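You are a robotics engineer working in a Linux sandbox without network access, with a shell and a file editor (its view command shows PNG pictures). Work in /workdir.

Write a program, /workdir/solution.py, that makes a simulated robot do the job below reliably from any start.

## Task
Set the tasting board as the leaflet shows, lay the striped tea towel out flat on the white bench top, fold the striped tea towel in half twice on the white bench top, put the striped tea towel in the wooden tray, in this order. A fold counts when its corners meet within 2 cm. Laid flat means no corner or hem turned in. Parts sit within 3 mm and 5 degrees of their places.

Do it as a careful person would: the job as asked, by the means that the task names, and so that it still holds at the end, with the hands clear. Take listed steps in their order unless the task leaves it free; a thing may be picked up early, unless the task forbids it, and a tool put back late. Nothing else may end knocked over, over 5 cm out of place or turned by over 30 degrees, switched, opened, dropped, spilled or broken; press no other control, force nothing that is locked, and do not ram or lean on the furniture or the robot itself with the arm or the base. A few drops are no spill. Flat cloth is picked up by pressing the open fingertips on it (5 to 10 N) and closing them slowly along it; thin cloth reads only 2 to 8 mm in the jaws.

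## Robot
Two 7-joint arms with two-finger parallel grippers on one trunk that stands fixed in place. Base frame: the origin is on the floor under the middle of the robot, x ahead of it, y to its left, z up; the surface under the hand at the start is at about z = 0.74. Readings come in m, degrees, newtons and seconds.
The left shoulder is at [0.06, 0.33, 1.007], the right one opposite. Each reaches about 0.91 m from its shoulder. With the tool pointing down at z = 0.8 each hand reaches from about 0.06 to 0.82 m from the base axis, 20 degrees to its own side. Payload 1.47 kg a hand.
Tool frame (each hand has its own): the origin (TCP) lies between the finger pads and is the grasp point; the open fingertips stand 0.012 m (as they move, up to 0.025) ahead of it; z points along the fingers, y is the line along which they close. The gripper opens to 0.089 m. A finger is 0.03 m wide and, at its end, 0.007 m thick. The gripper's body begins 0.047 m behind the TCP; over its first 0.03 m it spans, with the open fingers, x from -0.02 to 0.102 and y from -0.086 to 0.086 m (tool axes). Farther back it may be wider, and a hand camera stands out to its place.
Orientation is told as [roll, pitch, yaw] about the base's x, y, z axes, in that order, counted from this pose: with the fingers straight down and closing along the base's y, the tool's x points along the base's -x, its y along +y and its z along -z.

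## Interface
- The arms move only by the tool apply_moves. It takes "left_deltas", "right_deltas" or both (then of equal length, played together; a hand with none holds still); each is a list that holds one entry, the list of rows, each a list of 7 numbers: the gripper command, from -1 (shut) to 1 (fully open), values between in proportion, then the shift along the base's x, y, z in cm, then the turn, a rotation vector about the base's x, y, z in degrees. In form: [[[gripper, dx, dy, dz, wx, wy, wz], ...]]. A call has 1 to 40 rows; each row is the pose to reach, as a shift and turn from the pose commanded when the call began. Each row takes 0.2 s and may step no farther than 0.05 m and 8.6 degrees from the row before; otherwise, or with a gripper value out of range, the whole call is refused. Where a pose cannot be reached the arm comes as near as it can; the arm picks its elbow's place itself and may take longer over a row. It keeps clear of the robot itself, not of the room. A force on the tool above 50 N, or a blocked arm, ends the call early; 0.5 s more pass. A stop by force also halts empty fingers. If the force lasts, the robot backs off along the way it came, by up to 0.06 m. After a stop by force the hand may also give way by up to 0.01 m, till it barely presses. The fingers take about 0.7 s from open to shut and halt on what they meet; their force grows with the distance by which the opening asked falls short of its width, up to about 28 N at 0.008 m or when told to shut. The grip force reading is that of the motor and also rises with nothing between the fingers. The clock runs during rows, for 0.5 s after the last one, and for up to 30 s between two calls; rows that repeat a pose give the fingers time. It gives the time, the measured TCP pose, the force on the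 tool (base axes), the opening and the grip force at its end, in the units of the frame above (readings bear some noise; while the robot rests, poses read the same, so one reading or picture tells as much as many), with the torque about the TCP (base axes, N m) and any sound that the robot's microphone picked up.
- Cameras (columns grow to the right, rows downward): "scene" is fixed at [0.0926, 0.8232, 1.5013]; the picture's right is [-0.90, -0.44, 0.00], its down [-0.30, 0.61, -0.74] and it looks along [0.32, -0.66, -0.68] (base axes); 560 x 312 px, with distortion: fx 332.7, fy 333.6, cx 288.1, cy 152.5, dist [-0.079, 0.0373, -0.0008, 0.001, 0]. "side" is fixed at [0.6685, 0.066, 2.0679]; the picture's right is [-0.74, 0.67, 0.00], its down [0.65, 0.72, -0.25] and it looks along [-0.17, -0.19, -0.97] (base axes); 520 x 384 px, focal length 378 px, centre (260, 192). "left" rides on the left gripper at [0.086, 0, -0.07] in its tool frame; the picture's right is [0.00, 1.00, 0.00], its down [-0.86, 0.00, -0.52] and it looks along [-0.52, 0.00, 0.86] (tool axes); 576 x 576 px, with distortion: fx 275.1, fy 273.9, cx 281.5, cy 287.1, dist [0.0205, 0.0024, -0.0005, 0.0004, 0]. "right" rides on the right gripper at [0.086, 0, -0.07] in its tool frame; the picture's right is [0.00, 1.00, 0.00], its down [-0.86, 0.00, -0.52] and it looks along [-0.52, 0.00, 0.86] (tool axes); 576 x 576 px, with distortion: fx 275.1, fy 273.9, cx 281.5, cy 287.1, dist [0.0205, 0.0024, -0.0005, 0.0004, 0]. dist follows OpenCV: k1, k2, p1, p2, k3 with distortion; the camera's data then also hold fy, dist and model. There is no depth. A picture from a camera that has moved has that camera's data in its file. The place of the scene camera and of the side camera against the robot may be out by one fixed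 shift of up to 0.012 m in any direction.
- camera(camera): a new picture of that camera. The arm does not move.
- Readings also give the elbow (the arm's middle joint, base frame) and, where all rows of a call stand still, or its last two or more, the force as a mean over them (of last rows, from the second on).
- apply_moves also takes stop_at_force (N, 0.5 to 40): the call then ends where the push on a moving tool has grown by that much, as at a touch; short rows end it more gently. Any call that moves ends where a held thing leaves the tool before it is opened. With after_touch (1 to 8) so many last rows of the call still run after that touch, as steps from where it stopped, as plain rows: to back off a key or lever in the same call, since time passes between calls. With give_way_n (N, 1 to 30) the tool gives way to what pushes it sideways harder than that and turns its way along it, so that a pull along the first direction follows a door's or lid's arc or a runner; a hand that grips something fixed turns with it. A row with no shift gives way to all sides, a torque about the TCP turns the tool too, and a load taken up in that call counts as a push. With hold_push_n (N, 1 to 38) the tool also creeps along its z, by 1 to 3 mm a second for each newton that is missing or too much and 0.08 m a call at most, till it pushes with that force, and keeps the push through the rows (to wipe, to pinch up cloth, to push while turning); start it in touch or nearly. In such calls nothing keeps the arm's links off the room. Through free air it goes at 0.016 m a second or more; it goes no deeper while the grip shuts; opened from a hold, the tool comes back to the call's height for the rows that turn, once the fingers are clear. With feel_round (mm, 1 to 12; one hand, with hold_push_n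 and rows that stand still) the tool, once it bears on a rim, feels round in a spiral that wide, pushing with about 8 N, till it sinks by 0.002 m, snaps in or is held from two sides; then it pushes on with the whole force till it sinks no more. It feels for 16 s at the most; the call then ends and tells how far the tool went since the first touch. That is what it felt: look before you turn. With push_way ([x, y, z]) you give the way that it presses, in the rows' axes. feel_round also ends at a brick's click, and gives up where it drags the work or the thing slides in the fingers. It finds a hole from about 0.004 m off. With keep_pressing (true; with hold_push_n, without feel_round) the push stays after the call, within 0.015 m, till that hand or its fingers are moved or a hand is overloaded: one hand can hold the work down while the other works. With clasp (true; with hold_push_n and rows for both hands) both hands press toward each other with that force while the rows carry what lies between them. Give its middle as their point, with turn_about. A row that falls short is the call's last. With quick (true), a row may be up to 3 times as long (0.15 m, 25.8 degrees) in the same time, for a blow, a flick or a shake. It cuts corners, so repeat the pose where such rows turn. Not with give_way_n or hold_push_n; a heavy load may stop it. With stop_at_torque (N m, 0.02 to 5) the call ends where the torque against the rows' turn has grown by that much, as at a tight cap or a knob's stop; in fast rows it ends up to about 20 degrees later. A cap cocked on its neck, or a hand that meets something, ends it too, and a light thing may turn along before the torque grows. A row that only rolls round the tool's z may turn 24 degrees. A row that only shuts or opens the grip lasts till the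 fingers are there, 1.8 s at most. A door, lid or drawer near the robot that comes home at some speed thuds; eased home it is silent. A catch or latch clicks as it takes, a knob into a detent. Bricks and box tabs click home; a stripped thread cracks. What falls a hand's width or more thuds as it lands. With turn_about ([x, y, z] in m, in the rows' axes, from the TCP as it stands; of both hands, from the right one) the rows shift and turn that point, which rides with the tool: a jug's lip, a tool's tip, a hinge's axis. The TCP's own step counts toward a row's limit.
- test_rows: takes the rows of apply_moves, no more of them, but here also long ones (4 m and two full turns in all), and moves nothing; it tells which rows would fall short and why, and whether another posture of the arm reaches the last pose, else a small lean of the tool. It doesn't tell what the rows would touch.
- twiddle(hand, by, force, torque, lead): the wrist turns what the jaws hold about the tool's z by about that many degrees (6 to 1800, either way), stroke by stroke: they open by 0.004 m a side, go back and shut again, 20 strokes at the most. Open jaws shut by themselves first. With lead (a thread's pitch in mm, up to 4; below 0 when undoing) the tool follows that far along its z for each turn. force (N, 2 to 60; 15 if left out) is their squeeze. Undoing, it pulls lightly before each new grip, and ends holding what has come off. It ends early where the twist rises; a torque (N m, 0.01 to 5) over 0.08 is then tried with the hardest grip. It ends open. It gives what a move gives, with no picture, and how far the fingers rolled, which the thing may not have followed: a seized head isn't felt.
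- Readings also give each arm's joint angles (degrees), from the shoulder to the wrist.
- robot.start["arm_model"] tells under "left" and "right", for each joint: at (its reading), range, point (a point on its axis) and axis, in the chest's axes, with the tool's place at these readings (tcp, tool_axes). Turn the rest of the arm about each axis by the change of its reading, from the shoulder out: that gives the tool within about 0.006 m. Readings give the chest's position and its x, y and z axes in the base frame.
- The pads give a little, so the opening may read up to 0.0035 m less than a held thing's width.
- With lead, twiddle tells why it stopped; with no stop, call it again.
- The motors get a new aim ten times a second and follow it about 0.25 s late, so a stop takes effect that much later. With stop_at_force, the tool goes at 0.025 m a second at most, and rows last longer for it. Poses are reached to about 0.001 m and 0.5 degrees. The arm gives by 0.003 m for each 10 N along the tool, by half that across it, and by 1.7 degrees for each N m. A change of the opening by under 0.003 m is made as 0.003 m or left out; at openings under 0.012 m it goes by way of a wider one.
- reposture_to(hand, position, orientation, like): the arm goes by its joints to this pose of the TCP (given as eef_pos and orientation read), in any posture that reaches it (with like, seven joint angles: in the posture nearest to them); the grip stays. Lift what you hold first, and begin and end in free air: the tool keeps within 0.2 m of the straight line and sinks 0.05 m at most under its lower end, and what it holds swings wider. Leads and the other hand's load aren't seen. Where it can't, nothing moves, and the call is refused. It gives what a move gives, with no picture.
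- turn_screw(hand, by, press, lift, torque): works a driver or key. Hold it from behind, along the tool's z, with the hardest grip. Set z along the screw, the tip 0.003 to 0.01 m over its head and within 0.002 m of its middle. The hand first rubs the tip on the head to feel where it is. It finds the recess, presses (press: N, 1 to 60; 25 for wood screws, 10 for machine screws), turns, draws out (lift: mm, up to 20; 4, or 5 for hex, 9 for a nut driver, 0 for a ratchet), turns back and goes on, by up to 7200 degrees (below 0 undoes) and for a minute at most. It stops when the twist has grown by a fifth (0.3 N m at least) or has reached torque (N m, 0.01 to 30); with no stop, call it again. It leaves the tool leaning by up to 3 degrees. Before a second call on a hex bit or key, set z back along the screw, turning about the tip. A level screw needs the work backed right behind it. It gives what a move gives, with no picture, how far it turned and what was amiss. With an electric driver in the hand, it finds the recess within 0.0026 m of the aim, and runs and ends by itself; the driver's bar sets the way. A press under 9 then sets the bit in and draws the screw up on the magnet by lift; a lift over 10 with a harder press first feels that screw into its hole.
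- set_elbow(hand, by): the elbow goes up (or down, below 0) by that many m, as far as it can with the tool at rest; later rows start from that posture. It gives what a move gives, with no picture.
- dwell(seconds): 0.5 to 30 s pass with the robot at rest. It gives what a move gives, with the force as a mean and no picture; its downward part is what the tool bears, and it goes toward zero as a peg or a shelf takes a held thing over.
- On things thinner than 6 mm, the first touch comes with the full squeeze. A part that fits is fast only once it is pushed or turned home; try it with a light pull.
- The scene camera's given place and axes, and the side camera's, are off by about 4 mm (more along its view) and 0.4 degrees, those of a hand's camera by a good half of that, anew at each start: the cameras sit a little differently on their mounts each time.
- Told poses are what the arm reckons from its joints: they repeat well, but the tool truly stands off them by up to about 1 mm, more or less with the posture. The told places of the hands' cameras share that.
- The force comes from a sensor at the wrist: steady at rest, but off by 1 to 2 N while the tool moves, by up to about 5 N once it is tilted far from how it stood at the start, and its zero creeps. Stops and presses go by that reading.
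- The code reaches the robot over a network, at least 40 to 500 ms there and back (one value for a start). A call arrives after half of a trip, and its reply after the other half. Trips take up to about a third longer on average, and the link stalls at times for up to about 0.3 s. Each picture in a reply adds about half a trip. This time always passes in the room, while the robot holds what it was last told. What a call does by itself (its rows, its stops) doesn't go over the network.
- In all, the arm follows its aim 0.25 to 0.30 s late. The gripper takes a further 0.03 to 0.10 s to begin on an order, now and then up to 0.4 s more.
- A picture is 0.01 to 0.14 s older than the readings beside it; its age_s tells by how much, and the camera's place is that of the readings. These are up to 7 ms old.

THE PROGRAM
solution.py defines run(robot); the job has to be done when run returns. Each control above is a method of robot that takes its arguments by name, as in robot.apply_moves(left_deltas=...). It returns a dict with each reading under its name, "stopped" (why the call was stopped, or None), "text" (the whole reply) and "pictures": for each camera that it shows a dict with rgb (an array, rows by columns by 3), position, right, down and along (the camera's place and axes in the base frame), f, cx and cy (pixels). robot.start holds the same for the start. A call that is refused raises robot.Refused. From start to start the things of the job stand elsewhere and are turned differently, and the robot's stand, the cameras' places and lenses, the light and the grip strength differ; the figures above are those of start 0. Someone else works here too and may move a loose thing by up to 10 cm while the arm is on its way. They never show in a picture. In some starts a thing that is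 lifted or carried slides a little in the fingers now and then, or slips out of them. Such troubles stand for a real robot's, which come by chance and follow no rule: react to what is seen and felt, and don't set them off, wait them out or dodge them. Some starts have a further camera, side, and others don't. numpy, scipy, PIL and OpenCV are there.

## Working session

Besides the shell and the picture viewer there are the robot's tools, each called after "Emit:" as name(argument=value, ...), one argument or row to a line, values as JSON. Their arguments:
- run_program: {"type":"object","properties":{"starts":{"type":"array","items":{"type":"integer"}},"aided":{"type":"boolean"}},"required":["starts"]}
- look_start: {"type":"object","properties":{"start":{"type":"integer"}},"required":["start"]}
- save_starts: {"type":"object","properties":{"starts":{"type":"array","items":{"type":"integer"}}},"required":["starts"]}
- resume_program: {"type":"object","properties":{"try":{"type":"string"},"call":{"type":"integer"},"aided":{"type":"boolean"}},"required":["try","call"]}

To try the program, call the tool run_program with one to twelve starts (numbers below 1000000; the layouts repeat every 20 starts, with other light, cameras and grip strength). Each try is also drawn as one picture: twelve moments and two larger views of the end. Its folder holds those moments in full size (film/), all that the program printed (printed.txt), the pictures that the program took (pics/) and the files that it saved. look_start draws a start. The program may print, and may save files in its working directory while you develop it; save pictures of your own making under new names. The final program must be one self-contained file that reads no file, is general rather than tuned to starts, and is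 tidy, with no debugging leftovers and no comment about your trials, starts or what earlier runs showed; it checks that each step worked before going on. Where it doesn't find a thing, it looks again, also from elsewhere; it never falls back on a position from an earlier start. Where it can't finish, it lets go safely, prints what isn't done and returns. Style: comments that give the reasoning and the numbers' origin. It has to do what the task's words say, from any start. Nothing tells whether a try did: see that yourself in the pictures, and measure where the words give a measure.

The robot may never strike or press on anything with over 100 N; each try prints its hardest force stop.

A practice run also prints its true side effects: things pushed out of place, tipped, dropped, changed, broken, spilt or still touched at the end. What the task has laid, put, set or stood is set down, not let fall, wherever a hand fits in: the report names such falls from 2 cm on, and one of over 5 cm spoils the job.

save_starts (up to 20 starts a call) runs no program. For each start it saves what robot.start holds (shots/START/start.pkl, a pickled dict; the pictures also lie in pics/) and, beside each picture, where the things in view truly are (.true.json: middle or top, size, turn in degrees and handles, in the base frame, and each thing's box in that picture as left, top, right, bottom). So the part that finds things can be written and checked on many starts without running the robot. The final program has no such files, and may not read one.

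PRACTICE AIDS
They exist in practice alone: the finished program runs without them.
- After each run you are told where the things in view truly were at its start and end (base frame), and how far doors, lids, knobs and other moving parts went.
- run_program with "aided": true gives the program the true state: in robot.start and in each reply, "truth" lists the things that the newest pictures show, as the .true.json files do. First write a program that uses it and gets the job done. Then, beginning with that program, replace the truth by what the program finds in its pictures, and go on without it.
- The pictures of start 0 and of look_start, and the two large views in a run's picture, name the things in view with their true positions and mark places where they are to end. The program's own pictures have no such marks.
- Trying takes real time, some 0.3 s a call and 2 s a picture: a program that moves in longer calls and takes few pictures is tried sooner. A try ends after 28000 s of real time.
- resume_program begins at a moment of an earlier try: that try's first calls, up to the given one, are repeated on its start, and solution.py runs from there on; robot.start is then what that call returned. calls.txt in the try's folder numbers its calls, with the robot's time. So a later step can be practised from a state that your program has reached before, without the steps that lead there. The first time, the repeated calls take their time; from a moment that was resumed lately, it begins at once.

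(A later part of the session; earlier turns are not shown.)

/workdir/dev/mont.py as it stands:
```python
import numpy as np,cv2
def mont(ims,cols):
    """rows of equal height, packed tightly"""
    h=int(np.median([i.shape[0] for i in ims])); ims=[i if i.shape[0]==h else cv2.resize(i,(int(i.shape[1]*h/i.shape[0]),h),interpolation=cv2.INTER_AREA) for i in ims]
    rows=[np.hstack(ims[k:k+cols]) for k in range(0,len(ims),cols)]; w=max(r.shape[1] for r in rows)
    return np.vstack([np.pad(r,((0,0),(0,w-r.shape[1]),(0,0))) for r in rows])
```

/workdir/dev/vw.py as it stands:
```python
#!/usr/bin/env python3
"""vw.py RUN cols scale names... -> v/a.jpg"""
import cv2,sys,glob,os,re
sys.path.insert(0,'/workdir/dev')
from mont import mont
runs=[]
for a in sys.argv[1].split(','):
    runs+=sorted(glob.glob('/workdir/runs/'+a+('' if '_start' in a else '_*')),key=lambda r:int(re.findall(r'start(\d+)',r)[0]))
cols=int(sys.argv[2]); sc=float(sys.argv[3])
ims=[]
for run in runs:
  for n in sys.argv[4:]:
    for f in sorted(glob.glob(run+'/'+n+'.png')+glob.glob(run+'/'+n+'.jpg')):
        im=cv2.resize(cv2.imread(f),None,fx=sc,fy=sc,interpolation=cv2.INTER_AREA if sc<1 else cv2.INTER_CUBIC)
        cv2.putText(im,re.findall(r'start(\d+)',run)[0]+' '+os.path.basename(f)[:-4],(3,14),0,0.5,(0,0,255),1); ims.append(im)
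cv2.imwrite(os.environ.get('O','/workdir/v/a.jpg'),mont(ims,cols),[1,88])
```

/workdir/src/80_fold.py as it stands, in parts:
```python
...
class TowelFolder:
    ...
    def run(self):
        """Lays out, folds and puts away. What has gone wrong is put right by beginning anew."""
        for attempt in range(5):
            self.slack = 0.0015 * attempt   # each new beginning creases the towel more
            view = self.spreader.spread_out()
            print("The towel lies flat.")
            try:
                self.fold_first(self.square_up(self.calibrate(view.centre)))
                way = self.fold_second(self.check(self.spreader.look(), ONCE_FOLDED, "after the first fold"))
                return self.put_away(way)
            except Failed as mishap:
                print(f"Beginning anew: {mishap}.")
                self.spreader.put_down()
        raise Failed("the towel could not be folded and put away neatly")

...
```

```bash
cd /workdir; for s in 3 5 6 7 9 10 0 4 14 17; do echo "== $s"; awk '/towel lies flat/{p=1} p' runs/095_start$s/log.txt | grep -E "^(RES|LOOK (up|off|shut|two|intray|squared)|held|pinched|WOULD)" | sed 's/ fit.*box/ box/; s/LOOK //; s/after the //' | tr '\n' '|' | sed 's/|RES/\nRES/g; s/|two/\n  two/g' | cut -c1-330; echo; done
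```

```text
== 3
squared open 0.99 top 0.758 d[294 283 395 388 497 476] z[1 13 7 18] call 403|pinched 0.0043 0.0023|up (-136,69,33) (115,-82,32) (134,-60,35) (-114,73,40)|off (-2,156,4) (3,-142,1) (4,-149,8) (-5,135,20)
RES first fold pairs 27 10 all 305 box [197. 299.]
  two 0.0081 0.0096|shut (138,0,3) (-125,-2,1) (-130,-3,9) (117,5,20)|up (2,-10,29) (-1,10,31) (-22,0,37) (21,1,54)|off (11,-7,3) (10,11,3) (-8,-2,1) (-14,-2,25)|

== 5
squared open 1.0 top 0.749 d[296 282 396 393 493 486] z[1 1 5 9] call 288|pinched 0.003 0.003|up (127,-81,33) (-126,69,31) (-126,76,33) (125,-64,36)|off (-3,-153,1) (1,146,1) (1,146,5) (0,-139,10)
RES first fold pairs 16 4 all 299 box [199. 299.]
  two 0.0056 0.0059|shut (-135,2,1) (126,2,2) (125,0,6) (-117,-4,11)|up (-7,4,29) (11,2,31) (13,-1,36) (-17,-4,54)|off (6,3,1) (8,5,3) (2,0,6) (-16,-8,1)
RES second fold pairs 25 8 all 28 box [143. 208.]
RES beside the tray pairs 25 9 all 27 box [143. 204.]|held 0.0033|shut (7,3,1) (8,5,3) (1,1,6) (-15,-9,1)|intray (5,2,8) (5,3,11) (-1,0,14) (-8,-6,6)
RES in the tray pairs 15 7 all 17 box [140. 200.]|

== 6
squared open 1.0 top 0.75 d[294 295 396 394 495 490] z[2 2 9 1] call 229|pinched 0.0044 0.0024|up (-122,78,34) (105,-103,32) (127,-68,39) (-109,93,38)|off (-1,149,1) (-1,-146,1) (1,-149,15) (1,146,1)
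RES first fold pairs 4 14 all 298 box [199. 296.]
  two 0.0059 0.0059|shut (133,1,1) (-130,1,1) (-131,-1,15) (129,-1,1)|up (4,-2,31) (3,0,31) (-23,0,43) (16,3,35)|off (5,0,2) (2,1,1) (-6,-5,1) (-1,4,5)
RES second fold pairs 8 10 all 12 box [153. 201.]
RES beside the tray pairs 9 10 all 13 box [147. 201.]|held 0.0112|shut (5,0,2) (2,1,1) (-6,-6,1) (-1,4,5)|intray (8,-1,8) (6,0,6) (-4,-6,6) (-10,6,12)
RES in the tray pairs 19 11 all 19 box [154. 195.]|

== 7
squared open 1.0 top 0.749 d[298 291 397 395 495 491] z[1 7 3 1] call 198|pinched 0.0023 0.0023|up (110,-101,32) (-91,115,36) (-110,97,37) (91,-111,35)|off (2,-150,2) (2,147,8) (-2,148,1) (-3,-146,1)
RES first fold pairs 6 8 all 298 box [197. 296.]
  two 0.0061 0.0032|shut (-135,2,2) (132,-6,9) (133,-3,1) (-130,7,1)|up (-11,-4,33) (14,-2,33) (-2,-1,28) (-1,7,30)|off (-5,-2,1) (0,-4,13) (5,0,1) (0,6,1)
RES second fold pairs 10 14 all 16 box [141. 199.]
RES beside the tray pairs 9 12 all 15 box [141. 200.]|held 0.0032|shut (-6,-3,1) (1,-4,12) (5,-1,2) (0,7,1)|intray (-3,-2,6) (-1,-2,17) (2,0,8) (1,5,7)
RES in the tray pairs 8 10 all 12 box [139. 197.]|

== 9
squared open 1.0 top 0.75 d[289 293 396 394 490 492] z[10 3 1 1] call 292|pinched 0.0028 0.0024|up (-121,82,40) (124,-69,34) (121,-86,32) (-124,73,33)|off (-1,147,12) (3,-144,5) (-3,-151,1) (1,147,1)
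RES first fold pairs 11 10 all 299 box [197. 294.]
  two 0.004 0.004|shut (124,-2,12) (-118,0,7) (-132,6,1) (126,-4,1)|up (21,-8,57) (-19,3,44) (-12,13,18) (9,-8,51)|off (-13,-9,13) (-4,3,1) (23,13,1) (-6,-7,1)
RES second fold pairs 14 28 all 43 box [169. 205.]|WOULD FAIL the towel measures 169 by 205 mm second fold
RES beside the tray pairs 13 29 all 42 box [168. 206.]|WOULD FAIL the towel measures 168 by 206 mm beside the tray|held 0.012|shut (-14,-9,11) (-3,2,1) (23,14,1) (-7,-7,1)|intray (-26,-12,17) (28,9,6) (16,13,8) (-18,-9,6)
RES in the tray pairs 14 13 all 59 box [153. 210.]|

== 10
squared open 1.0 top 0.748 d[294 294 395 395 495 490] z[1 1 6 1] call 331|pinched 0.0024 0.0029|up (131,-76,35) (-120,76,35) (-134,69,34) (123,-69,33)|off (3,-152,1) (1,142,1) (-4,153,1) (0,-143,1)
RES first fold pairs 10 12 all 305 box [198. 302.]
  two 0.0115 0.0036|shut (-132,7,1) (123,-8,1) (136,-3,1) (-126,5,1)|up (-7,-23,33) (8,-39,50) (44,27,1) (-45,36,1)|off (-3,-33,11) (-18,-55,1) (33,32,32) (-13,56,1)
RES second fold pairs 90 106 all 111 box [181. 243.]|WOULD FAIL the towel measures 181 by 243 mm second fold
RES beside the tray pairs 90 101 all 111 box [180. 241.]|WOULD FAIL the towel measures 180 by 241 mm beside the tray|held 0|shut (4,-35,10) (-8,-58,1) (33,37,31) (-28,55,1)|intray (4,-35,10) (-8,-58,1) (33,37,31) (-28,55,1)
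RES second fold pairs 96 109 all 116 box [181. 242.]|WOULD FAIL the towel measures 181 by 242 mm second fold|

== 0
squared open 0.99 top 0.749 d[287 293 397 393 489 491] z[1 1 1 5] call 199|pinched 0.0024 0.0024|up (125,-76,38) (-115,85,34) (-122,78,37) (112,-87,35)|off (2,-147,1) (4,145,7) (-4,149,7) (-2,-147,1)
RES first fold pairs 3 9 all 297 box [199. 298.]
  two 0.0066 0.0059|shut (-131,-4,1) (129,-1,7) (134,6,6) (-131,-1,1)|up (-12,-2,38) (7,-4,38) (8,4,34) (-3,2,31)|off (-8,-3,3) (-2,-2,12) (6,3,12) (4,3,5)
RES second fold pairs 13 10 all 18 box [143. 200.]
RES beside the tray pairs 13 11 all 18 box [142. 203.]|held 0.0032|shut (-8,-4,3) (-1,-2,11) (6,4,11) (4,3,5)|intray (-5,-3,9) (-2,-1,17) (4,2,17) (2,2,11)
RES in the tray pairs 9 7 all 13 box [140. 199.]|

== 4
squared open 1.0 top 0.753 d[290 295 395 395 496 488] z[11 12 2 1] call 187|pinched 0.0023 0.0023|up (129,-76,32) (-107,94,37) (-122,84,35) (100,-101,36)|off (3,-149,2) (2,144,13) (-1,151,1) (-4,-146,1)
RES first fold pairs 8 14 all 300 box [199. 295.]
  two 0.0052 0.0065|shut (-131,0,2) (126,-5,14) (134,-2,1) (-128,7,1)|up (-21,0,36) (18,-2,41) (5,-9,30) (-3,11,32)|off (-8,2,1) (-3,-9,14) (7,-7,1) (4,14,2)
RES second fold pairs 17 17 all 26 box [159. 208.]|WOULD FAIL the towel measures 159 by 208 mm second fold
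RES beside the tray pairs 17 17 all 26 box [159. 210.]|WOULD FAIL the towel measures 159 by 210 mm beside the tray|held 0.0032|shut (-7,1,1) (-3,-8,15) (7,-6,1) (4,14,3)|intray (-2,0,6) (-7,-6,20) (2,-5,8) (5,12,9)
RES in the tray pairs 14 15 all 24 box [142. 205.]|

== 14
squared open 1.0 top 0.751 d[291 293 394 397 496 487] z[1 11 1 1] call 204|pinched 0.0025 0.0025|up (129,-73,35) (-112,87,36) (-127,78,34) (110,-93,33)|off (4,-149,2) (1,143,13) (-3,151,1) (-1,-145,1)
RES first fold pairs 6 15 all 300 box [200. 298.]
  two 0.0045 0.0039|shut (-123,-5,2) (115,1,13) (131,4,1) (-123,1,1)|up (-18,-8,53) (15,2,41) (4,7,19) (-1,-1,47)|off (-15,-7,1) (-2,-1,15) (23,7,1) (-6,2,1)
RES second fold pairs 12 30 all 40 box [155. 201.]
RES beside the tray pairs 12 29 all 40 box [152. 198.]|held 0.0008|shut (-13,-10,1) (-2,-1,14) (22,10,1) (-7,0,1)|intray (-13,-10,1) (-2,-1,14) (22,10,1) (-7,0,1)
RES second fold pairs 12 29 all 40 box [151. 199.]
RES beside the tray pairs 12 29 all 40 box [151. 199.]|held 0.0008|shut (-14,-8,1) (-1,0,14) (22,9,1) (-6,1,1)|intray (-14,-8,1) (-2,0,15) (22,9,1) (-7,1,1)
RES second fold pairs 11 29 all 40 box [150. 199.]
RES beside the tray pairs 12 29 all 40 box [151. 199.]|held 0.0008|shut (-14,-8,1) (-1,0,15) (22,9,1) (-6,1,1)|intray (-14,-8,1) (-1,0,15) (22,9,1) (-6,1,1)|

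== 17
squared open 1.0 top 0.747 d[285 294 395 395 490 489] z[1 5 1 1] call 263|pinched 0.0023 0.0023|up (-128,67,35) (128,-64,35) (129,-69,33) (-130,66,33)|off (2,144,3) (1,-143,6) (-4,-148,1) (1,147,2)
RES first fold pairs 4 9 all 295 box [197. 295.]
  two 0.0059 0.004|shut (121,-4,3) (-120,1,6) (-125,6,1) (124,-3,2)|up (14,-8,54) (-21,5,47) (-8,9,33) (15,-6,50)|off (-8,-7,5) (-3,1,1) (13,9,3) (-1,-3,5)
RES second fold pairs 8 18 all 26 box [155. 203.]
RES beside the tray pairs 8 17 all 27 box [155. 205.]|held 0.0036|shut (-16,-6,4) (1,1,1) (16,10,5) (-1,-3,7)|intray (-23,-9,8) (10,4,6) (17,8,14) (-5,-4,11)
RES in the tray pairs 19 12 all 44 box [163. 206.]|WOULD FAIL the towel measures 163 by 206 mm in the tray|
```

```bash
cd /workdir; python3 dev/vw.py 095_start3,095_start5,095_start6,095_start7,095_start9,095_start10,095_start0,095_start4,095_start14,095_start17 4 0.7 z33l
```

```text
(no output)
```

View /workdir/v/a.jpg

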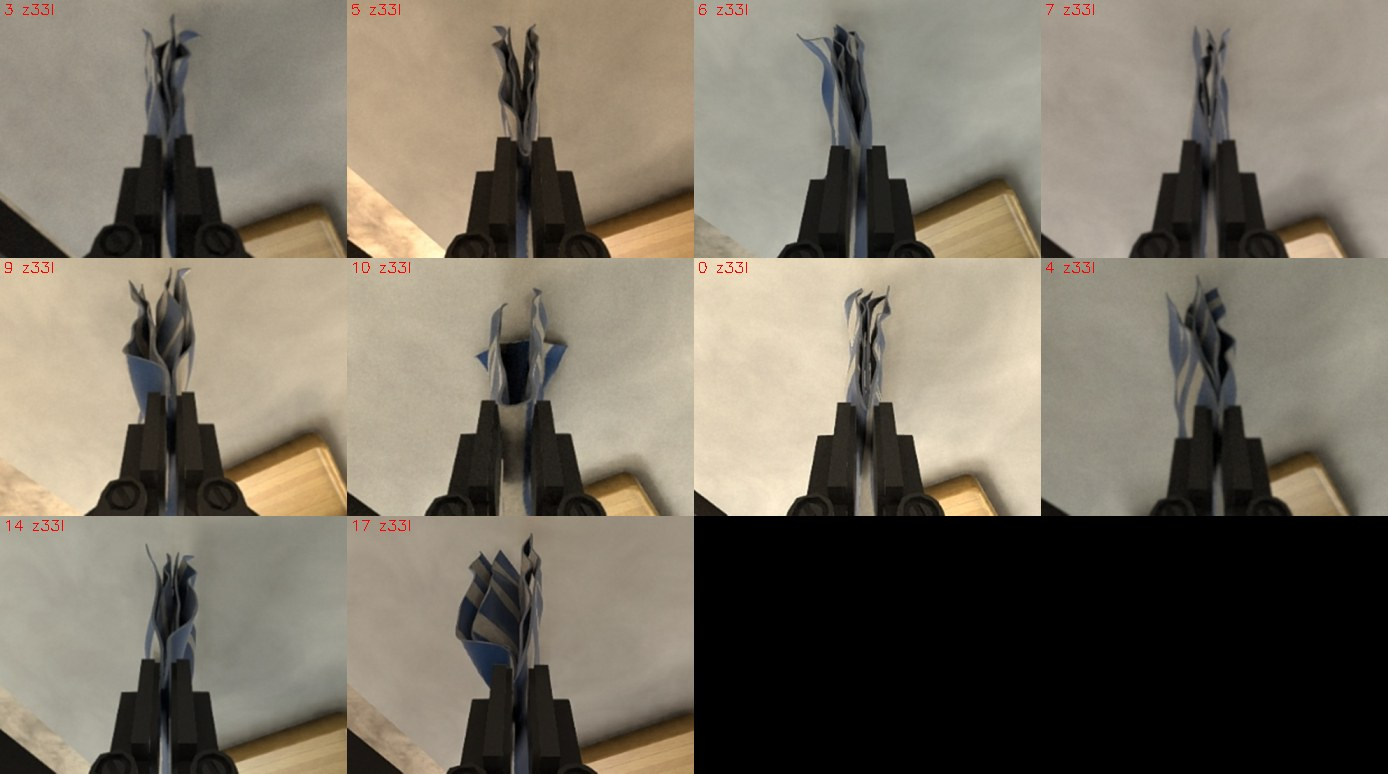

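```bash
cd /workdir; ls; wc -l src/*.py; ls runs | tail -20
```

```text
__pycache__
dev
mk.sh
pics
runs
shots
solution.py
src
start0
v
   287 src/10_motion.py
   131 src/20_camera.py
   216 src/30_room.py
   106 src/35_bench.py
   330 src/40_board.py
   137 src/50_towel_see.py
   240 src/60_cloth.py
   340 src/70_towel.py
   227 src/80_fold.py
    24 src/90_run.py
  2038 total
087_start2
088_start2
089_start18
090_start18
091_start18
092_start18
093_start18
094_start18
095_start0
095_start10
095_start11
095_start14
095_start17
095_start3
095_start4
095_start5
095_start6
095_start7
095_start8
095_start9
```

```bash
cd /workdir; cat src/60_cloth.py src/70_towel.py
```

```text
# ---------------------------------------------------------------------------- holding cloth

TOUCH_Z = 0.7665      # the TCP's height with nearly shut fingertips on a layer of cloth
HANG_Z = 1.18         # the towel's length hangs free from here
HOLDING = 0.0013      # empty jaws read less, a doubled layer 0.002 or more
PINCH_GAP = 0.048     # a narrower strip is too stiff to buckle up between the fingers
OTHER = {"left": "right", "right": "left"}
PARKED = {"left": Pose((0.33, 0.55), 1.02, 200), "right": Pose((0.36, -0.6), 1.02, 160)}
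PARKED_JOINTS = [-40, -15, 0, 125, 0, 72, 0]   # the elbow straight above the line of the arm


class Line:
    """Two hands on a line, with their fingers closing across it.

    The heading points from the right hand to the left; flips: each hand's yaw against it.
    """

    def __init__(self, middle, heading, span, flips):
        self.middle, self.heading, self.span, self.flips = np.array(middle), heading, span, flips

    @classmethod
    def through(cls, poses, flips):
        left, right = poses["left"].xy, poses["right"].xy
        return cls((left + right) / 2, wrap(heading(left - right) - 90.0) + 90.0, dist(left, right), flips)

    def but(self, **changes):
        return Line(**{**vars(self), **changes})

    def holding(self, z, lean=(0.0, 0.0)):
        """Shut hands with this lean, and as little more as reach and the room between them call for."""
        way = direction(self.heading)
        for splay in range(0, 31, 5):
            poses = {}
            for hand, side in zip(HANDS, (1, -1)):
                xy = self.middle + side * self.span / 2 * way
                apart = splay * unit(0.7 * unit(xy - SHOULDER[hand]) - side * way)
                yaw = within_turn(hand, xy, self.heading + self.flips[hand])
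                poses[hand] = in_reach(hand, Pose(xy, z, yaw, lean + apart, 0.0))
            if room_between(*poses.values()) > 0.012:
                break
        return poses


def within_turn(hand, xy, yaw):
    """The nearest yaw that keeps the last joint (175 degrees each way) off its stops."""
    return np.clip(yaw, mid_yaw(hand, xy) - 162, mid_yaw(hand, xy) + 162)


class Pin:
    """The inner fingertip holds cloth down at a spot, this much higher than the outer one."""

    def __init__(self, spot, inward, yaw, higher, pitch=(0.0, 0.0)):
        self.spot, self.inward, self.yaw, self.higher = spot, inward, yaw, higher
        self.pitch = np.array(pitch)

    def pose(self, gap):
        roll, tip = np.arcsin(self.higher / (max(gap, 0.01) + 0.007)), fingertip(gap)
        xy = self.spot - (tip * np.sin(roll) + gap / 2 * np.cos(roll)) * self.inward
        z = BENCH_Z + self.higher + tip * np.cos(roll) - gap / 2 * np.sin(roll)
        return Pose(xy - tip * np.radians(self.pitch), z + 0.0002 * np.linalg.norm(self.pitch), self.yaw,
                    np.degrees(roll) * self.inward + self.pitch, gap)


def moved(pose, start, end):
    """The pose, changed as from start to end."""
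    return Pose(*(p + b - a for p, a, b in zip(pose._fields(), start._fields(), end._fields()))).but(gap=end.gap)


class ClothHands:
    """Pinching, lifting and laying cloth."""

    def __init__(self, bench):
        self.bench, self.arms = bench, bench.arms

    @property
    def holders(self):
        return [h for h in HANDS if self.arms.pose[h].gap == 0.0 and self.arms.gap(h) >= HOLDING]

    def pinch_choices(self, hand, spot, yaws, gap=PINCH_GAP):
        """The poses that can pinch a spot, each with its cost; the best yaws come first.

        The hand may pitch, but not roll: that would lift one finger off the cloth.
        """
        choices = []
        for rank, yaw in enumerate(yaws):
            for pitch in (0, 7, -7, 14, -14, 21, -21, 28, -28):
                pose = Pose(spot, TOUCH_Z + 0.0002 * abs(pitch), wind(hand, spot, yaw), pitch * direction(yaw), gap)
                if (pose.yaw == within_turn(hand, spot, pose.yaw) and spot[0] > self.bench.edge + 0.012
                        and NEAREST < stretch(hand, pose) < FARTHEST + 0.012
                        and self.bench.clearance(hand_points(pose)) > 0.003):
                    choices.append((abs(pitch) + 4 * rank, pose))
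        return sorted(choices, key=lambda c: c[0])

    def plan(self, choices):
        """The cheapest poses that leave room between the hands; None if there are none."""
        both = [choices.get(h, [(0.0, self.arms.pose[h])])[:30] for h in HANDS]
        for _, left, right in sorted(((a + b, l, r) for a, l in both[0] for b, r in both[1]),
                                     key=lambda plan: plan[0]):
            if room_between(left, right) > 0.015:
                return {h: p for h, p in zip(HANDS, (left, right)) if h in choices}
        return None

    def approach(self, poses):
        """Each hand turns to its yaw while it is still well apart from the other one."""
        goals = {**self.arms.pose, **poses}
        for hand in sorted(poses, reverse=True):
            away = 0.06 * unit(goals[hand].xy - goals[OTHER[hand]].xy)
            self.bench.travel({hand: poses[hand].but(xy=poses[hand].xy + away, z=0.9)})
        above = {h: p.but(z=p.z + 0.012) for h, p in poses.items()}
        if not (self.arms.move({h: [p.but(z=0.85), p] for h, p in above.items()}, step=0.025, rest=1)
                or self.arms.move(above, step=0.01, rest=2)):
            raise Failed("a hand did not get to the cloth")

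    def work_fingers(self, hands, gaps, push):
        """Takes the jaws through these gaps while the fingertips press on the cloth."""
        # The fingers are only told a row at a time if the rows differ in place, too.
        self.arms.play({h: [self.arms.pose[h].but(gap=gap, xy=self.arms.pose[h].xy + (0.0002 * (k % 2), 0))
                            for k, gap in enumerate([gaps[0]] * 3 + [*gaps] + [gaps[-1]] * 2, 1)]
                        for h in hands}, hold_push_n=push)

    def press_evenly(self, hands, push):
        """Presses the open fingertips on the cloth, and rolls each hand till both bear alike.

        A hand gets to its pose within half a degree, and that leaves one finger with all the push.
        """
        arms = self.arms
        free = {h: arms.wrench(h) for h in hands}
        arms.play({h: [arms.pose[h]] * 8 for h in hands}, hold_push_n=push)
        for _ in range(3):
            ahead = {h: direction(arms.pose[h].yaw) for h in hands}
            twist = {h: (arms.wrench(h) - free[h])[1, :2] @ ahead[h] for h in hands}
            if all(abs(t) < 0.006 * push for t in twist.values()):   # the push is within 6 mm of the middle
                break
            # Arm and pads together give by some 3 degrees for each N m.
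            arms.play({h: [arms.pose[h].but(lean=arms.pose[h].lean + 3.0 * twist[h] * left_of(ahead[h]))] * 4
                       for h in hands}, hold_push_n=push)

    def pinch(self, poses, evenly=False):
        """Presses the open fingertips on the cloth and shuts them slowly along it."""
        self.approach(poses)
        if evenly:
            self.press_evenly(poses, 7)
        for _ in range(3):
            self.work_fingers(poses, np.linspace(max(p.gap for p in poses.values()), 0.0, 7), push=7)
            poses = {h: p.but(gap=p.gap + 0.008) for h, p in poses.items() if h not in self.holders}
            if not poses:
                return
            self.arms.move({h: p.but(z=p.z + 0.012, gap=0.0) for h, p in poses.items()})
            self.arms.grip({h: p.gap for h, p in poses.items()})
        raise Failed("the cloth could not be pinched")

    def pinch_two_layers(self, poses):
        """A hard press makes the lower layer buckle along with the upper one.

        Its pleat has to draw back a little inside the upper one as the jaws shut, so the press
        is eased for that.
        """
        self.press_evenly(poses, 15)
        self.work_fingers(poses, np.linspace(poses["left"].gap, 0.03, 4), push=15)
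        self.work_fingers(poses, np.linspace(0.03, 0.0, 6), push=3)
        self.arms.grip(dict.fromkeys(poses, 0.0))

    def wipe(self, hand, pin, gap):
        """One fingertip holds the cloth down, while the other sweeps out just over it."""
        gaps = np.linspace(0.014, gap, 17)
        first = pin.pose(gaps[0])
        self.approach({hand: first.but(z=first.z - 0.004)})
        self.arms.play({hand: [self.arms.pose[hand]] * 10}, hold_push_n=8)
        path = [moved(self.arms.pose[hand], first, pin.pose(gap)) for gap in gaps]
        # The arm follows a row later than the fingers do.
        self.arms.play({hand: [p.but(gap=gap, xy=p.xy + (0.0002 * (k % 2), 0))
                               for k, (p, gap) in enumerate(zip(path + path[-1:], [gaps[0], *gaps]))]}, hold_push_n=8)
        self.arms.move(self.raised([hand], 0.05), step=0.02)

    def follow(self, stations, step=0.03, rest=0, **options):
        """Takes the holding hands through these poses, and checks that they still have the cloth."""
        def far_off():
            return not options and any(dist(self.arms.pose[h].pos, p.pos) > 0.05 for h, p in stations[-1].items())

        self.arms.move({h: [s[h] for s in stations] for h in stations[0]}, step, 7.0, rest, **options)
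        if far_off() and not self.arms.reply["stopped"]:   # a long way is broken off where the arm lags
            self.arms.move(stations[-1], step, 7.0, rest)
        if any(self.arms.gap(h) < HOLDING for h in stations[0]):
            raise Failed("the cloth slipped from the fingers")
        if far_off():
            raise Failed("an arm was held up")

    def clear(self, poses):
        """These poses, each raised till the hand could open there without touching anything."""
        poses = dict(poses)
        for hand in poses:
            while self.bench.clearance(hand_points(poses[hand].but(gap=0.045))) < 0.006:
                poses[hand] = poses[hand].but(z=poses[hand].z + 0.005)
        return poses

    def raised(self, hands, by):
        return {h: in_reach(h, self.arms.pose[h].but(z=self.arms.pose[h].z + by)) for h in hands}

    def release(self, hands, gap=0.045):
        self.arms.grip({h: gap for h in hands})
        self.arms.move(self.raised(hands, 0.04), step=0.02)

    def sliding_pose(self, hand, spots, shift):
        """Fingertips on the first of these spots from which they can go on freely; or None."""
        for xy in spots:
            ends = [in_reach(hand, Pose(at, TOUCH_Z, mid_yaw(hand, xy), gap=0.03)) for at in (xy, xy + shift)]
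            pose = max(ends, key=lambda p: np.linalg.norm(p.lean))
            lowest = hand_points(pose)[:, 2].min()
            pose = pose.but(xy=xy - 0.02 * pose.axes[:2, 2], z=pose.z + BENCH_Z - lowest - 0.004)
            if all(self.bench.clearance(hand_points(pose) + (*(t * shift), 0.0)) > 0.008 for t in (0, 0.5, 1)):
                return pose
        return None

    def slide(self, poses, shifts):
        """Presses the fingertips on flat cloth and draws it along the bench."""
        self.approach(poses)
        self.arms.play({h: [self.arms.pose[h].but(xy=self.arms.pose[h].xy + t * shifts[h])
                            for t in (0, 0, 0, *np.linspace(0, 1, 10), 1)] for h in poses}, hold_push_n=4)
        self.arms.move(self.raised(poses, 0.04), step=0.02)

    def swing(self, hand, start, turn, goal):
        """Presses on the middle of a pile and slides it, turning, to a place. It goes as a whole."""
        self.approach({hand: start})
        self.arms.play({hand: [self.arms.pose[hand]] * 10}, hold_push_n=4)
        pose, rows = self.arms.pose[hand], int(max(abs(turn) / 7.5, dist(start.xy, goal) / 0.01)) + 3
        self.arms.play({hand: [pose.but(xy=pose.xy + t * (goal - start.xy), yaw=pose.yaw + t * turn)
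                               for t in (0, *np.linspace(0, 1, rows), 1)]}, hold_push_n=4)
        self.arms.move(self.raised([hand], 0.04), step=0.02)

    def park(self, hand):
        """Takes an empty hand out of the other one's way and view."""
        pose = self.arms.pose[hand]
        if dist(pose.xy, PARKED[hand].xy) > 0.01:
            away = 0.07 * unit(pose.xy - self.arms.pose[OTHER[hand]].xy)
            self.bench.travel({hand: pose.but(xy=pose.xy + away, z=max(pose.z, 0.95))})
            self.bench.travel({hand: PARKED[hand]})
        if self.arms.elbow_is_out(hand):
            self.arms.repose(hand, PARKED_JOINTS)


# ---------------------------------------------------------------------------- laying the towel out

# A pinch raises a pleat. At a corner it is made this far in from the edge that it runs along
# and from the other one, so that both fingertips bear fully on the cloth.
FROM_ALONG, FROM_ACROSS = 0.028, 0.019

# The hand's yaw against the hands' line at which the cloth is not twisted, when they hold a
# diagonal and when they hold a short hem; at_corner: it has pinched a corner that lay open.
Grip = namedtuple("Grip", "flip hem_flip at_corner")

# What a flat towel may seem to lack at its four corners, along a side, in length and in width.
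# A corner that is turned in by one centimetre shows 9 mm or more.
FLAT_WITHIN = np.array([0.0075] * 4 + [0.008, 0.011, 0.012])
CURL_WITHIN = 0.013   # a corner that lacks less, seen from straight above, is only lifted at its tip


class TowelSpreader:
    def __init__(self, bench):
        self.bench, self.arms, self.hands = bench, bench.arms, ClothHands(bench)
        # The towel has room only with its length along x, in the lane between tray and board.
        # Places on the bench count from the lane's near right corner.
        self.origin = np.array([bench.edge + 0.018, bench.tray.corners[:, 1].max()])
        width = bench.board.corners[:, 1].min() - self.origin[1]
        self.middle = min(width / 2, 0.185)
        self.lane = self.origin + (TOWEL_LENGTH / 2, self.middle)
        self.grips = {}      # of the hands that hold, in the order of taking hold
        self.tried = []      # the places at which the towel has been picked up
        self.diagonals = 0   # how often it has been laid down by one

    def see(self, hand, middle, z=1.14, yaw=180):
        if self.arms.elbow_is_out(hand):
            self.hands.park(hand)
        pic = self.bench.look_at(hand, middle - 0.03 * direction(yaw), z, yaw)
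        return TowelView(Plan(pic, BENCH_Z + 0.002, middle, 0.4))

    def look(self):
        """The whole towel from above, wherever it is."""
        self.bench.rise(HANDS)
        self.hands.park("left")
        middle, z, view = self.lane, 1.14, None
        for aside in ((-0.1, 0.25), (0.0, -0.3), (-0.15, 0.0), (0.0, 0.0)):
            seen = self.see("right", middle, z)
            view = seen if seen.found else view
            if seen.found and seen.whole:
                break
            middle, z = seen.centre if seen.found else self.lane + aside, 1.17
        if view is None:
            raise Failed("the towel was not found")
        return view

    def spread_out(self):
        """Lays the towel flat, and gives the view that shows it so."""
< truncated lines 295-316 >
...ew, leniency):
        """Wipes out the corners of a spread towel. Gives the last view, and whether it is flat then."""
        for wipes_left in (2, 1, 0):
            if not view.is_spread:
                break
            corners, faults = view.quadrangle(), view.drawn_in()
            flat, lacks = (faults < leniency * FLAT_WITHIN).all(), faults[:4]
            if flat:
                lacks = np.array([self.lack_from_above(corner) for corner in corners])
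                flat = lacks.max() < leniency * CURL_WITHIN
            if not (wipes_left and self.wipe_corners(corners, lacks)):
                return view, flat
            view = self.look()
        return view, False

    def lack_from_above(self, corner):
        """How far the cloth falls short of a corner's place.

        Seen from over the towel's middle, a corner that curls up still seems to fill it.
        """
        view = self.see("right", corner - (0.05, 0.0), 1.08)
        return view.gap_to([corner])[0] if view.found else np.inf

    def wipe_corners(self, corners, lacks):
        """Wipes out the corners that fall short by these lengths. True if it has wiped any."""
        wiped = False
        for k, lack in enumerate(lacks):
            inward = unit(unit(corners[k - 1] - corners[k]) + unit(corners[k - 3] - corners[k]))
            if FLAT_WITHIN[k] < lack < 0.045:
                # A flap's tip lies as far inside its fold as the corner's place is outside.
                wiped |= self.wipe_from(corners[k] + (2 * lack + 0.032) * inward, inward, min(2 * lack + 0.045, 0.086))
        return wiped

    def wipe_from(self, spot, inward, gap):
        """Wipes this far outward from a spot, with the nearer hand that can. False if neither can."""
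        for hand in sorted(HANDS, key=lambda h: dist(SHOULDER[h], spot)):
            yaws = sorted((heading(inward) + 90, heading(inward) - 90), key=lambda y: abs(wrap(y - mid_yaw(hand, spot))))
            for _, pose in self.hands.pinch_choices(hand, spot - gap / 2 * inward, yaws, gap):
                pin = Pin(spot, inward, pose.yaw, -0.002, pose.lean)
                if self.bench.clearance(hand_points(pin.pose(gap))) > 0.004:
                    self.hands.park(OTHER[hand])
                    self.hands.wipe(hand, pin, gap)
                    return True
        return False

    def short_hems(self, view):
        """The hems that can be taken: left corner, right corner and the way the towel runs from them."""
        hems = []
        if view.is_spread:
            shape = view.rectangle()
            side = shape.axes[1] * np.sign(shape.axes[1, 0])
            corners = sorted(sorted(shape.corners, key=lambda c: c[0])[:2], key=lambda c: -c[1])
            for k, hem in enumerate((-left_of(side), left_of(side))):
                # A corner that is turned in is taken where the cloth now ends.
                tip = view.outline[np.argmin((view.outline - corners[k]) @ (side + hem))]
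                corners[k] = corners[k] if dist(tip, corners[k]) < 0.006 else tip
            hems.append((*corners, side))
        tips = [t for t in view.tips() if t.is_open]
        return hems + [(a.xy, b.xy, unit(a.side + b.side)) for a in tips for b in tips
                       if a.xy[1] > b.xy[1] and a.ends_hem_at(b.xy, 0.27) and b.ends_hem_at(a.xy, 0.27)]

    def lay_from(self, left, right, side, lay):
        """Takes a hem by its corners and lays the towel down so. False if they are out of reach."""
        way = left_of(side) * np.sign(left_of(side) @ (left - right))
        spots = {"left": left - FROM_ACROSS * way, "right": right + FROM_ACROSS * way}
        poses = self.hands.plan({h: self.hands.pinch_choices(h, xy + FROM_ALONG * side, [heading(way), heading(-way)])
                                 for h, xy in spots.items()})
        if poses:
            self.hands.pinch(poses)
            flips = {h: 180.0 * (abs(wrap(p.yaw - heading(way))) > 90) for h, p in poses.items()}
            lay(self.lift(Line.through(poses, flips)))
        return bool(poses)

    def unfurl(self, view):
        """Goes hand over hand from corner to corner, and lays the towel down from a short hem.

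        What hangs lowest from any spot is a corner, and from a corner it is the opposite one.
        Held by that diagonal and laid down, the towel shows its other two corners.
        """
        self.take_first(view)
        for count in range(4):
            if not self.trail(*self.grips):
                return
            line = self.draw_taut({h: g.flip for h, g in self.grips.items()})
            # Between the grips at two corners, a long edge measures 0.35 and the diagonal 0.43.
            if line.span > (0.335 if all(g.at_corner for g in self.grips.values()) else 0.385):
                break
            older, newer = self.grips
            worse = newer if count == 0 and self.grips[older].at_corner else older
            self.hands.follow([line.but(middle=self.lane, span=min(line.span, 0.2)).holding(HANG_Z + 0.03)], 0.04)
            self.let_go(worse)
        else:
            return
        if self.lay_diagonal(line):
            line = self.draw_taut({h: g.hem_flip for h, g in self.grips.items()})
            if line.span < 0.29 and all(g.at_corner for g in self.grips.values()):
                self.lay_out(line)
            elif line.span < 0.29:
                self.lay_away(line)

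    def let_go(self, hand):
        self.hands.release([hand])
        del self.grips[hand]

    def take(self, hand, tip, toward, depth=0.022):
        """Pinches a tip, with the pleat pointing toward where the other hand is to hold.

        Of the two triangles that hang from a diagonal, the one beside a pleat curls up. The
        left one is wanted, so at a corner the left hand pleats along the long edge and the
        right hand along the hem. False if the hand cannot get at the tip.
        """
        spot, turns = tip.xy + depth * tip.inward, (0, 20, -20, 40, -40)
        if tip.is_open:
            toward, across = (tip.side, tip.hem) if hand == "left" else (tip.hem, tip.side)
            spot, turns = tip.xy + FROM_ALONG * across + FROM_ACROSS * toward, (0, 10, -10)
        sense = 1 if hand == "right" else -1
        along = heading(sense * toward)
        hem = heading(sense * tip.hem) if tip.is_open else along
        first = along if abs(wrap(along - hem - 45)) < 90 else along + 180
        yaws = [first + flip + turn for flip in (0, 180) for turn in turns]
        poses = self.hands.plan({hand: self.hands.pinch_choices(hand, spot, yaws)})
        if poses:
            self.hands.pinch(poses)
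            flip = 180.0 * (abs(wrap(poses[hand].yaw - along)) > 90)
            # With its camera toward the chest, the hand would have no room at the bench's edge.
            hem_flip = max(wrap(along + flip - hem - 45) + 45, -30.0)
            # What passed for a corner may be a fold's end; its pleat is then twice as thick.
            self.grips[hand] = Grip(flip, hem_flip, tip.is_open and self.arms.gap(hand) < 0.0042)
        return bool(poses)

    def take_first(self, view):
        """Takes the likeliest corner, with the left hand if it reaches: that one is to keep it."""
        self.grips = {}
        tips = sorted(view.tips(), key=lambda t: sum(dist(t.xy, xy) < 0.015 for xy in self.tried[-3:])
                      - t.match - t.is_open - 1.5 * dist(t.xy, view.centre))
        for tip in tips + [Tip(view.centre, direction(0), 0.0)]:
            for hand in HANDS:
                if self.hands.pinch_choices(hand, tip.xy + 0.02 * tip.inward, range(0, 360, 30)):
                    self.hands.park(OTHER[hand])
                    self.tried.append(tip.xy)
                    # Of a heap, the fingers should get no more than the outermost fold.
                    if self.take(hand, tip, tip.inward, depth=0.012):
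                        return
        if self.bench.tray.beside(view.centre) > 0.0:
            raise Failed("the hands cannot get at the towel")
        self.take_from_tray(view)

    def take_from_tray(self, view):
        """Pinches the towel's far half, which the elbow reaches best, well in from the tray's walls."""
        tray = self.bench.tray
        room = tray.size / 2 - 0.07
        spot = tray.xy + np.clip(tray.axes @ (view.centre + (0.05, 0.0) - tray.xy), -room, room) @ tray.axes
        self.hands.park("left")
        pose = Pose(spot, TOUCH_Z + 0.014, mid_yaw("right", spot), gap=PINCH_GAP)
        self.hands.pinch({"right": in_reach("right", pose)}, evenly=True)
        self.grips["right"] = Grip(0.0, 0.0, False)

    def trail(self, hand):
        """Hangs the towel from this hand and draws it out; True once the other hand has its end."""
        # The longest free stretch of the bench runs from behind the tray to before the board.
        start, end = self.origin + {"left": [(0.28, 0.12), (0.03, 0.48)], "right": [(0.11, 0.29), (0.42, -0.04)]}[hand]
        pose, other = self.arms.pose[hand], OTHER[hand]
        stations = [{hand: in_reach(hand, pose.but(z=max(pose.z, 0.95)))}]
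        for t, z in ((0.0, 1.27), (0.12, 1.21), (0.85, 0.9), (1.0, 0.83)):
            xy = start + t * (end - start)
            stations.append({hand: in_reach(hand, Pose(xy, z, within_turn(hand, xy, 125.0 + self.grips[hand].flip), gap=0.0))})
        self.hands.park(other)
        self.hands.follow(stations[:2], step=0.04, rest=4)
        self.hands.follow(stations[2:], step=0.04)
        view = self.see(other, start + 0.2 * (end - start))
        tips = [t for t in view.tips() if dist(t.xy, end) > 0.14] if view.found else []
        tips.sort(key=lambda t: -dist(t.xy, end) - 0.05 * t.match - 0.07 * (t.match > 0.86))
        return any(self.take(other, tip, end - tip.xy) for tip in tips[:3])

    def lift(self, line):
        """Lifts the towel with both hands till it hangs free over the lane. Gives their line."""
        held = line.but(middle=self.origin + (0.1, self.middle), heading=90.0, span=max(line.span, 0.18))
        halfway = line.but(middle=(line.middle + held.middle) / 2, heading=(line.heading + 90.0) / 2)
        self.hands.follow([self.hands.raised(HANDS, 0.04)], step=0.02)
        self.hands.follow([halfway.holding(1.03), held.holding(HANG_Z)], step=0.035, rest=2)
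        return held

    def draw_taut(self, flips):
        """Lifts the towel and parts the hands till they feel it pull. Gives their line."""
        line = Line.through(self.arms.pose, flips)
        line = self.lift(line.but(span=0.88 * line.span))   # turning the hands takes up cloth
        self.hands.follow([line.but(span=0.49).holding(HANG_Z)], step=0.003, stop_at_force=1.2)
        return line.but(span=Line.through(self.arms.pose, flips).span - 0.003)

    def lay(self, line, y, track):
        """Lays the hanging towel down. track: the hands' x in the lane and height over the bench."""
        stations = [self.hands.clear(line.but(middle=self.origin + (x, y)).holding(TOUCH_Z + up)) for x, up in track]
        self.hands.follow(stations[:1], step=0.03, rest=4)
        self.hands.follow(stations[1:])

    def lay_diagonal(self, line):
        """Lays down the two triangles, 0.235 deep, that hang from a diagonal.

        True once the right hand has the tip of the left one; else both hands have let go.
        """
        # The right hand stops above the tray, so that the left tip stays clear of the board.
        deeper = 0.0 if line.span > 0.385 else 0.05
        self.lay(line, 0.16, [(0.33 + deeper, 0.26 + deeper), (0.25 + deeper, 0.2 + deeper), (0.06, 0.035)])
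        self.let_go("right")
        view = self.see("right", self.origin + (0.2, 0.17))
        self.diagonals += 1
        held = self.arms.pose["left"].xy
        tips = view.tips() if view.found else []
        for tip in tips:
            tip.is_open = tip.match > 0.6 and tip.ends_hem_at(held, 0.15 if tip.match > 0.8 else 0.185)
            if tip.is_open and self.take("right", tip, tip.hem):
                return True
        # A tip that has curled up is known by its place. Pinching it creases it for good, so the
        # other diagonal is tried first.
        tips = [t for t in tips if 0.15 < dist(t.xy, held) < 0.29 and -53 < heading(t.xy - held) < 0]
        tips.sort(key=lambda t: -t.xy @ direction(20) - 0.05 * t.match)
        for tip in tips[:1] if self.diagonals > 1 else []:
            if self.take("right", tip, unit(held - tip.xy)):
                return True
        self.arms.move(self.hands.clear({"left": in_reach("left", self.arms.pose["left"].but(z=TOUCH_Z + 0.01))}))
        self.let_go("left")
        return False

    def lay_away(self, line):
        """Draws the free hem up over the bench's edge, which smooths it; it stays within reach."""
        start = max(-0.045, 0.19 - self.origin[0])
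        self.lay(line, self.middle - 0.015, [(start, 0.415), (start, 0.345), (0.108, 0.255), (0.338, 0.035), (0.378, 0.008)])
        self.hands.release(HANDS, 0.03)

    def lay_out(self, line):
        """Lays the towel down from a short hem, the free hem first and at the far end.

        Let go on the bench, the held hem would stay pleated. So it is let go beyond the
        bench's edge, where it falls straight, and the towel is then drawn back on.
        """
        self.lay(line, self.middle, [(0.43, 0.385), (0.32, 0.325), (0.03, 0.04), (-0.035, 0.02)])
        self.hands.release(HANDS)
        self.draw_on(self.look())

    def draw_on(self, view):
        """Draws the towel by its far hem till all of it lies on the bench."""
        shape = view.rectangle()
        far = sorted(sorted(shape.corners, key=lambda c: -c[0])[:2], key=lambda c: -c[1])
        shift = np.array([self.origin[0] + TOWEL_LENGTH + 0.002 - np.mean(far, 0)[0], 0.0])
        insets = np.arange(0.045, 0.2, 0.015)
        poses = {h: self.hands.sliding_pose(h, corner + np.outer(insets, unit(shape.xy - corner)), shift)
                 for h, corner in zip(HANDS, far)}
        if not all(poses.values()) or room_between(*poses.values()) < 0.015:
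            poses = {"right": self.hands.sliding_pose("right", np.mean(far, 0) - np.outer(insets - 0.02, (1, 0)), shift)}
        if all(poses.values()):
            self.hands.slide(poses, dict.fromkeys(poses, shift))

    def put_down(self):
        """Lowers what the hands still hold over the lane and lets go."""
        holders = self.hands.holders
        if len(holders) == 2:
            self.arms.grip({holders.pop(): 0.045})
        for hand in holders:
            self.bench.rise([OTHER[hand]])
            self.hands.park(OTHER[hand])
            pose = self.arms.pose[hand]
            xy = np.clip(pose.xy, self.lane - (0.1, 0.05), self.lane + (0.1, 0.05))
            self.arms.move({hand: [in_reach(hand, Pose(xy, z, within_turn(hand, xy, pose.yaw), gap=0.0))
                                   for z in (max(pose.z, 0.87), 0.79)]}, step=0.03)
            self.hands.release([hand])
```

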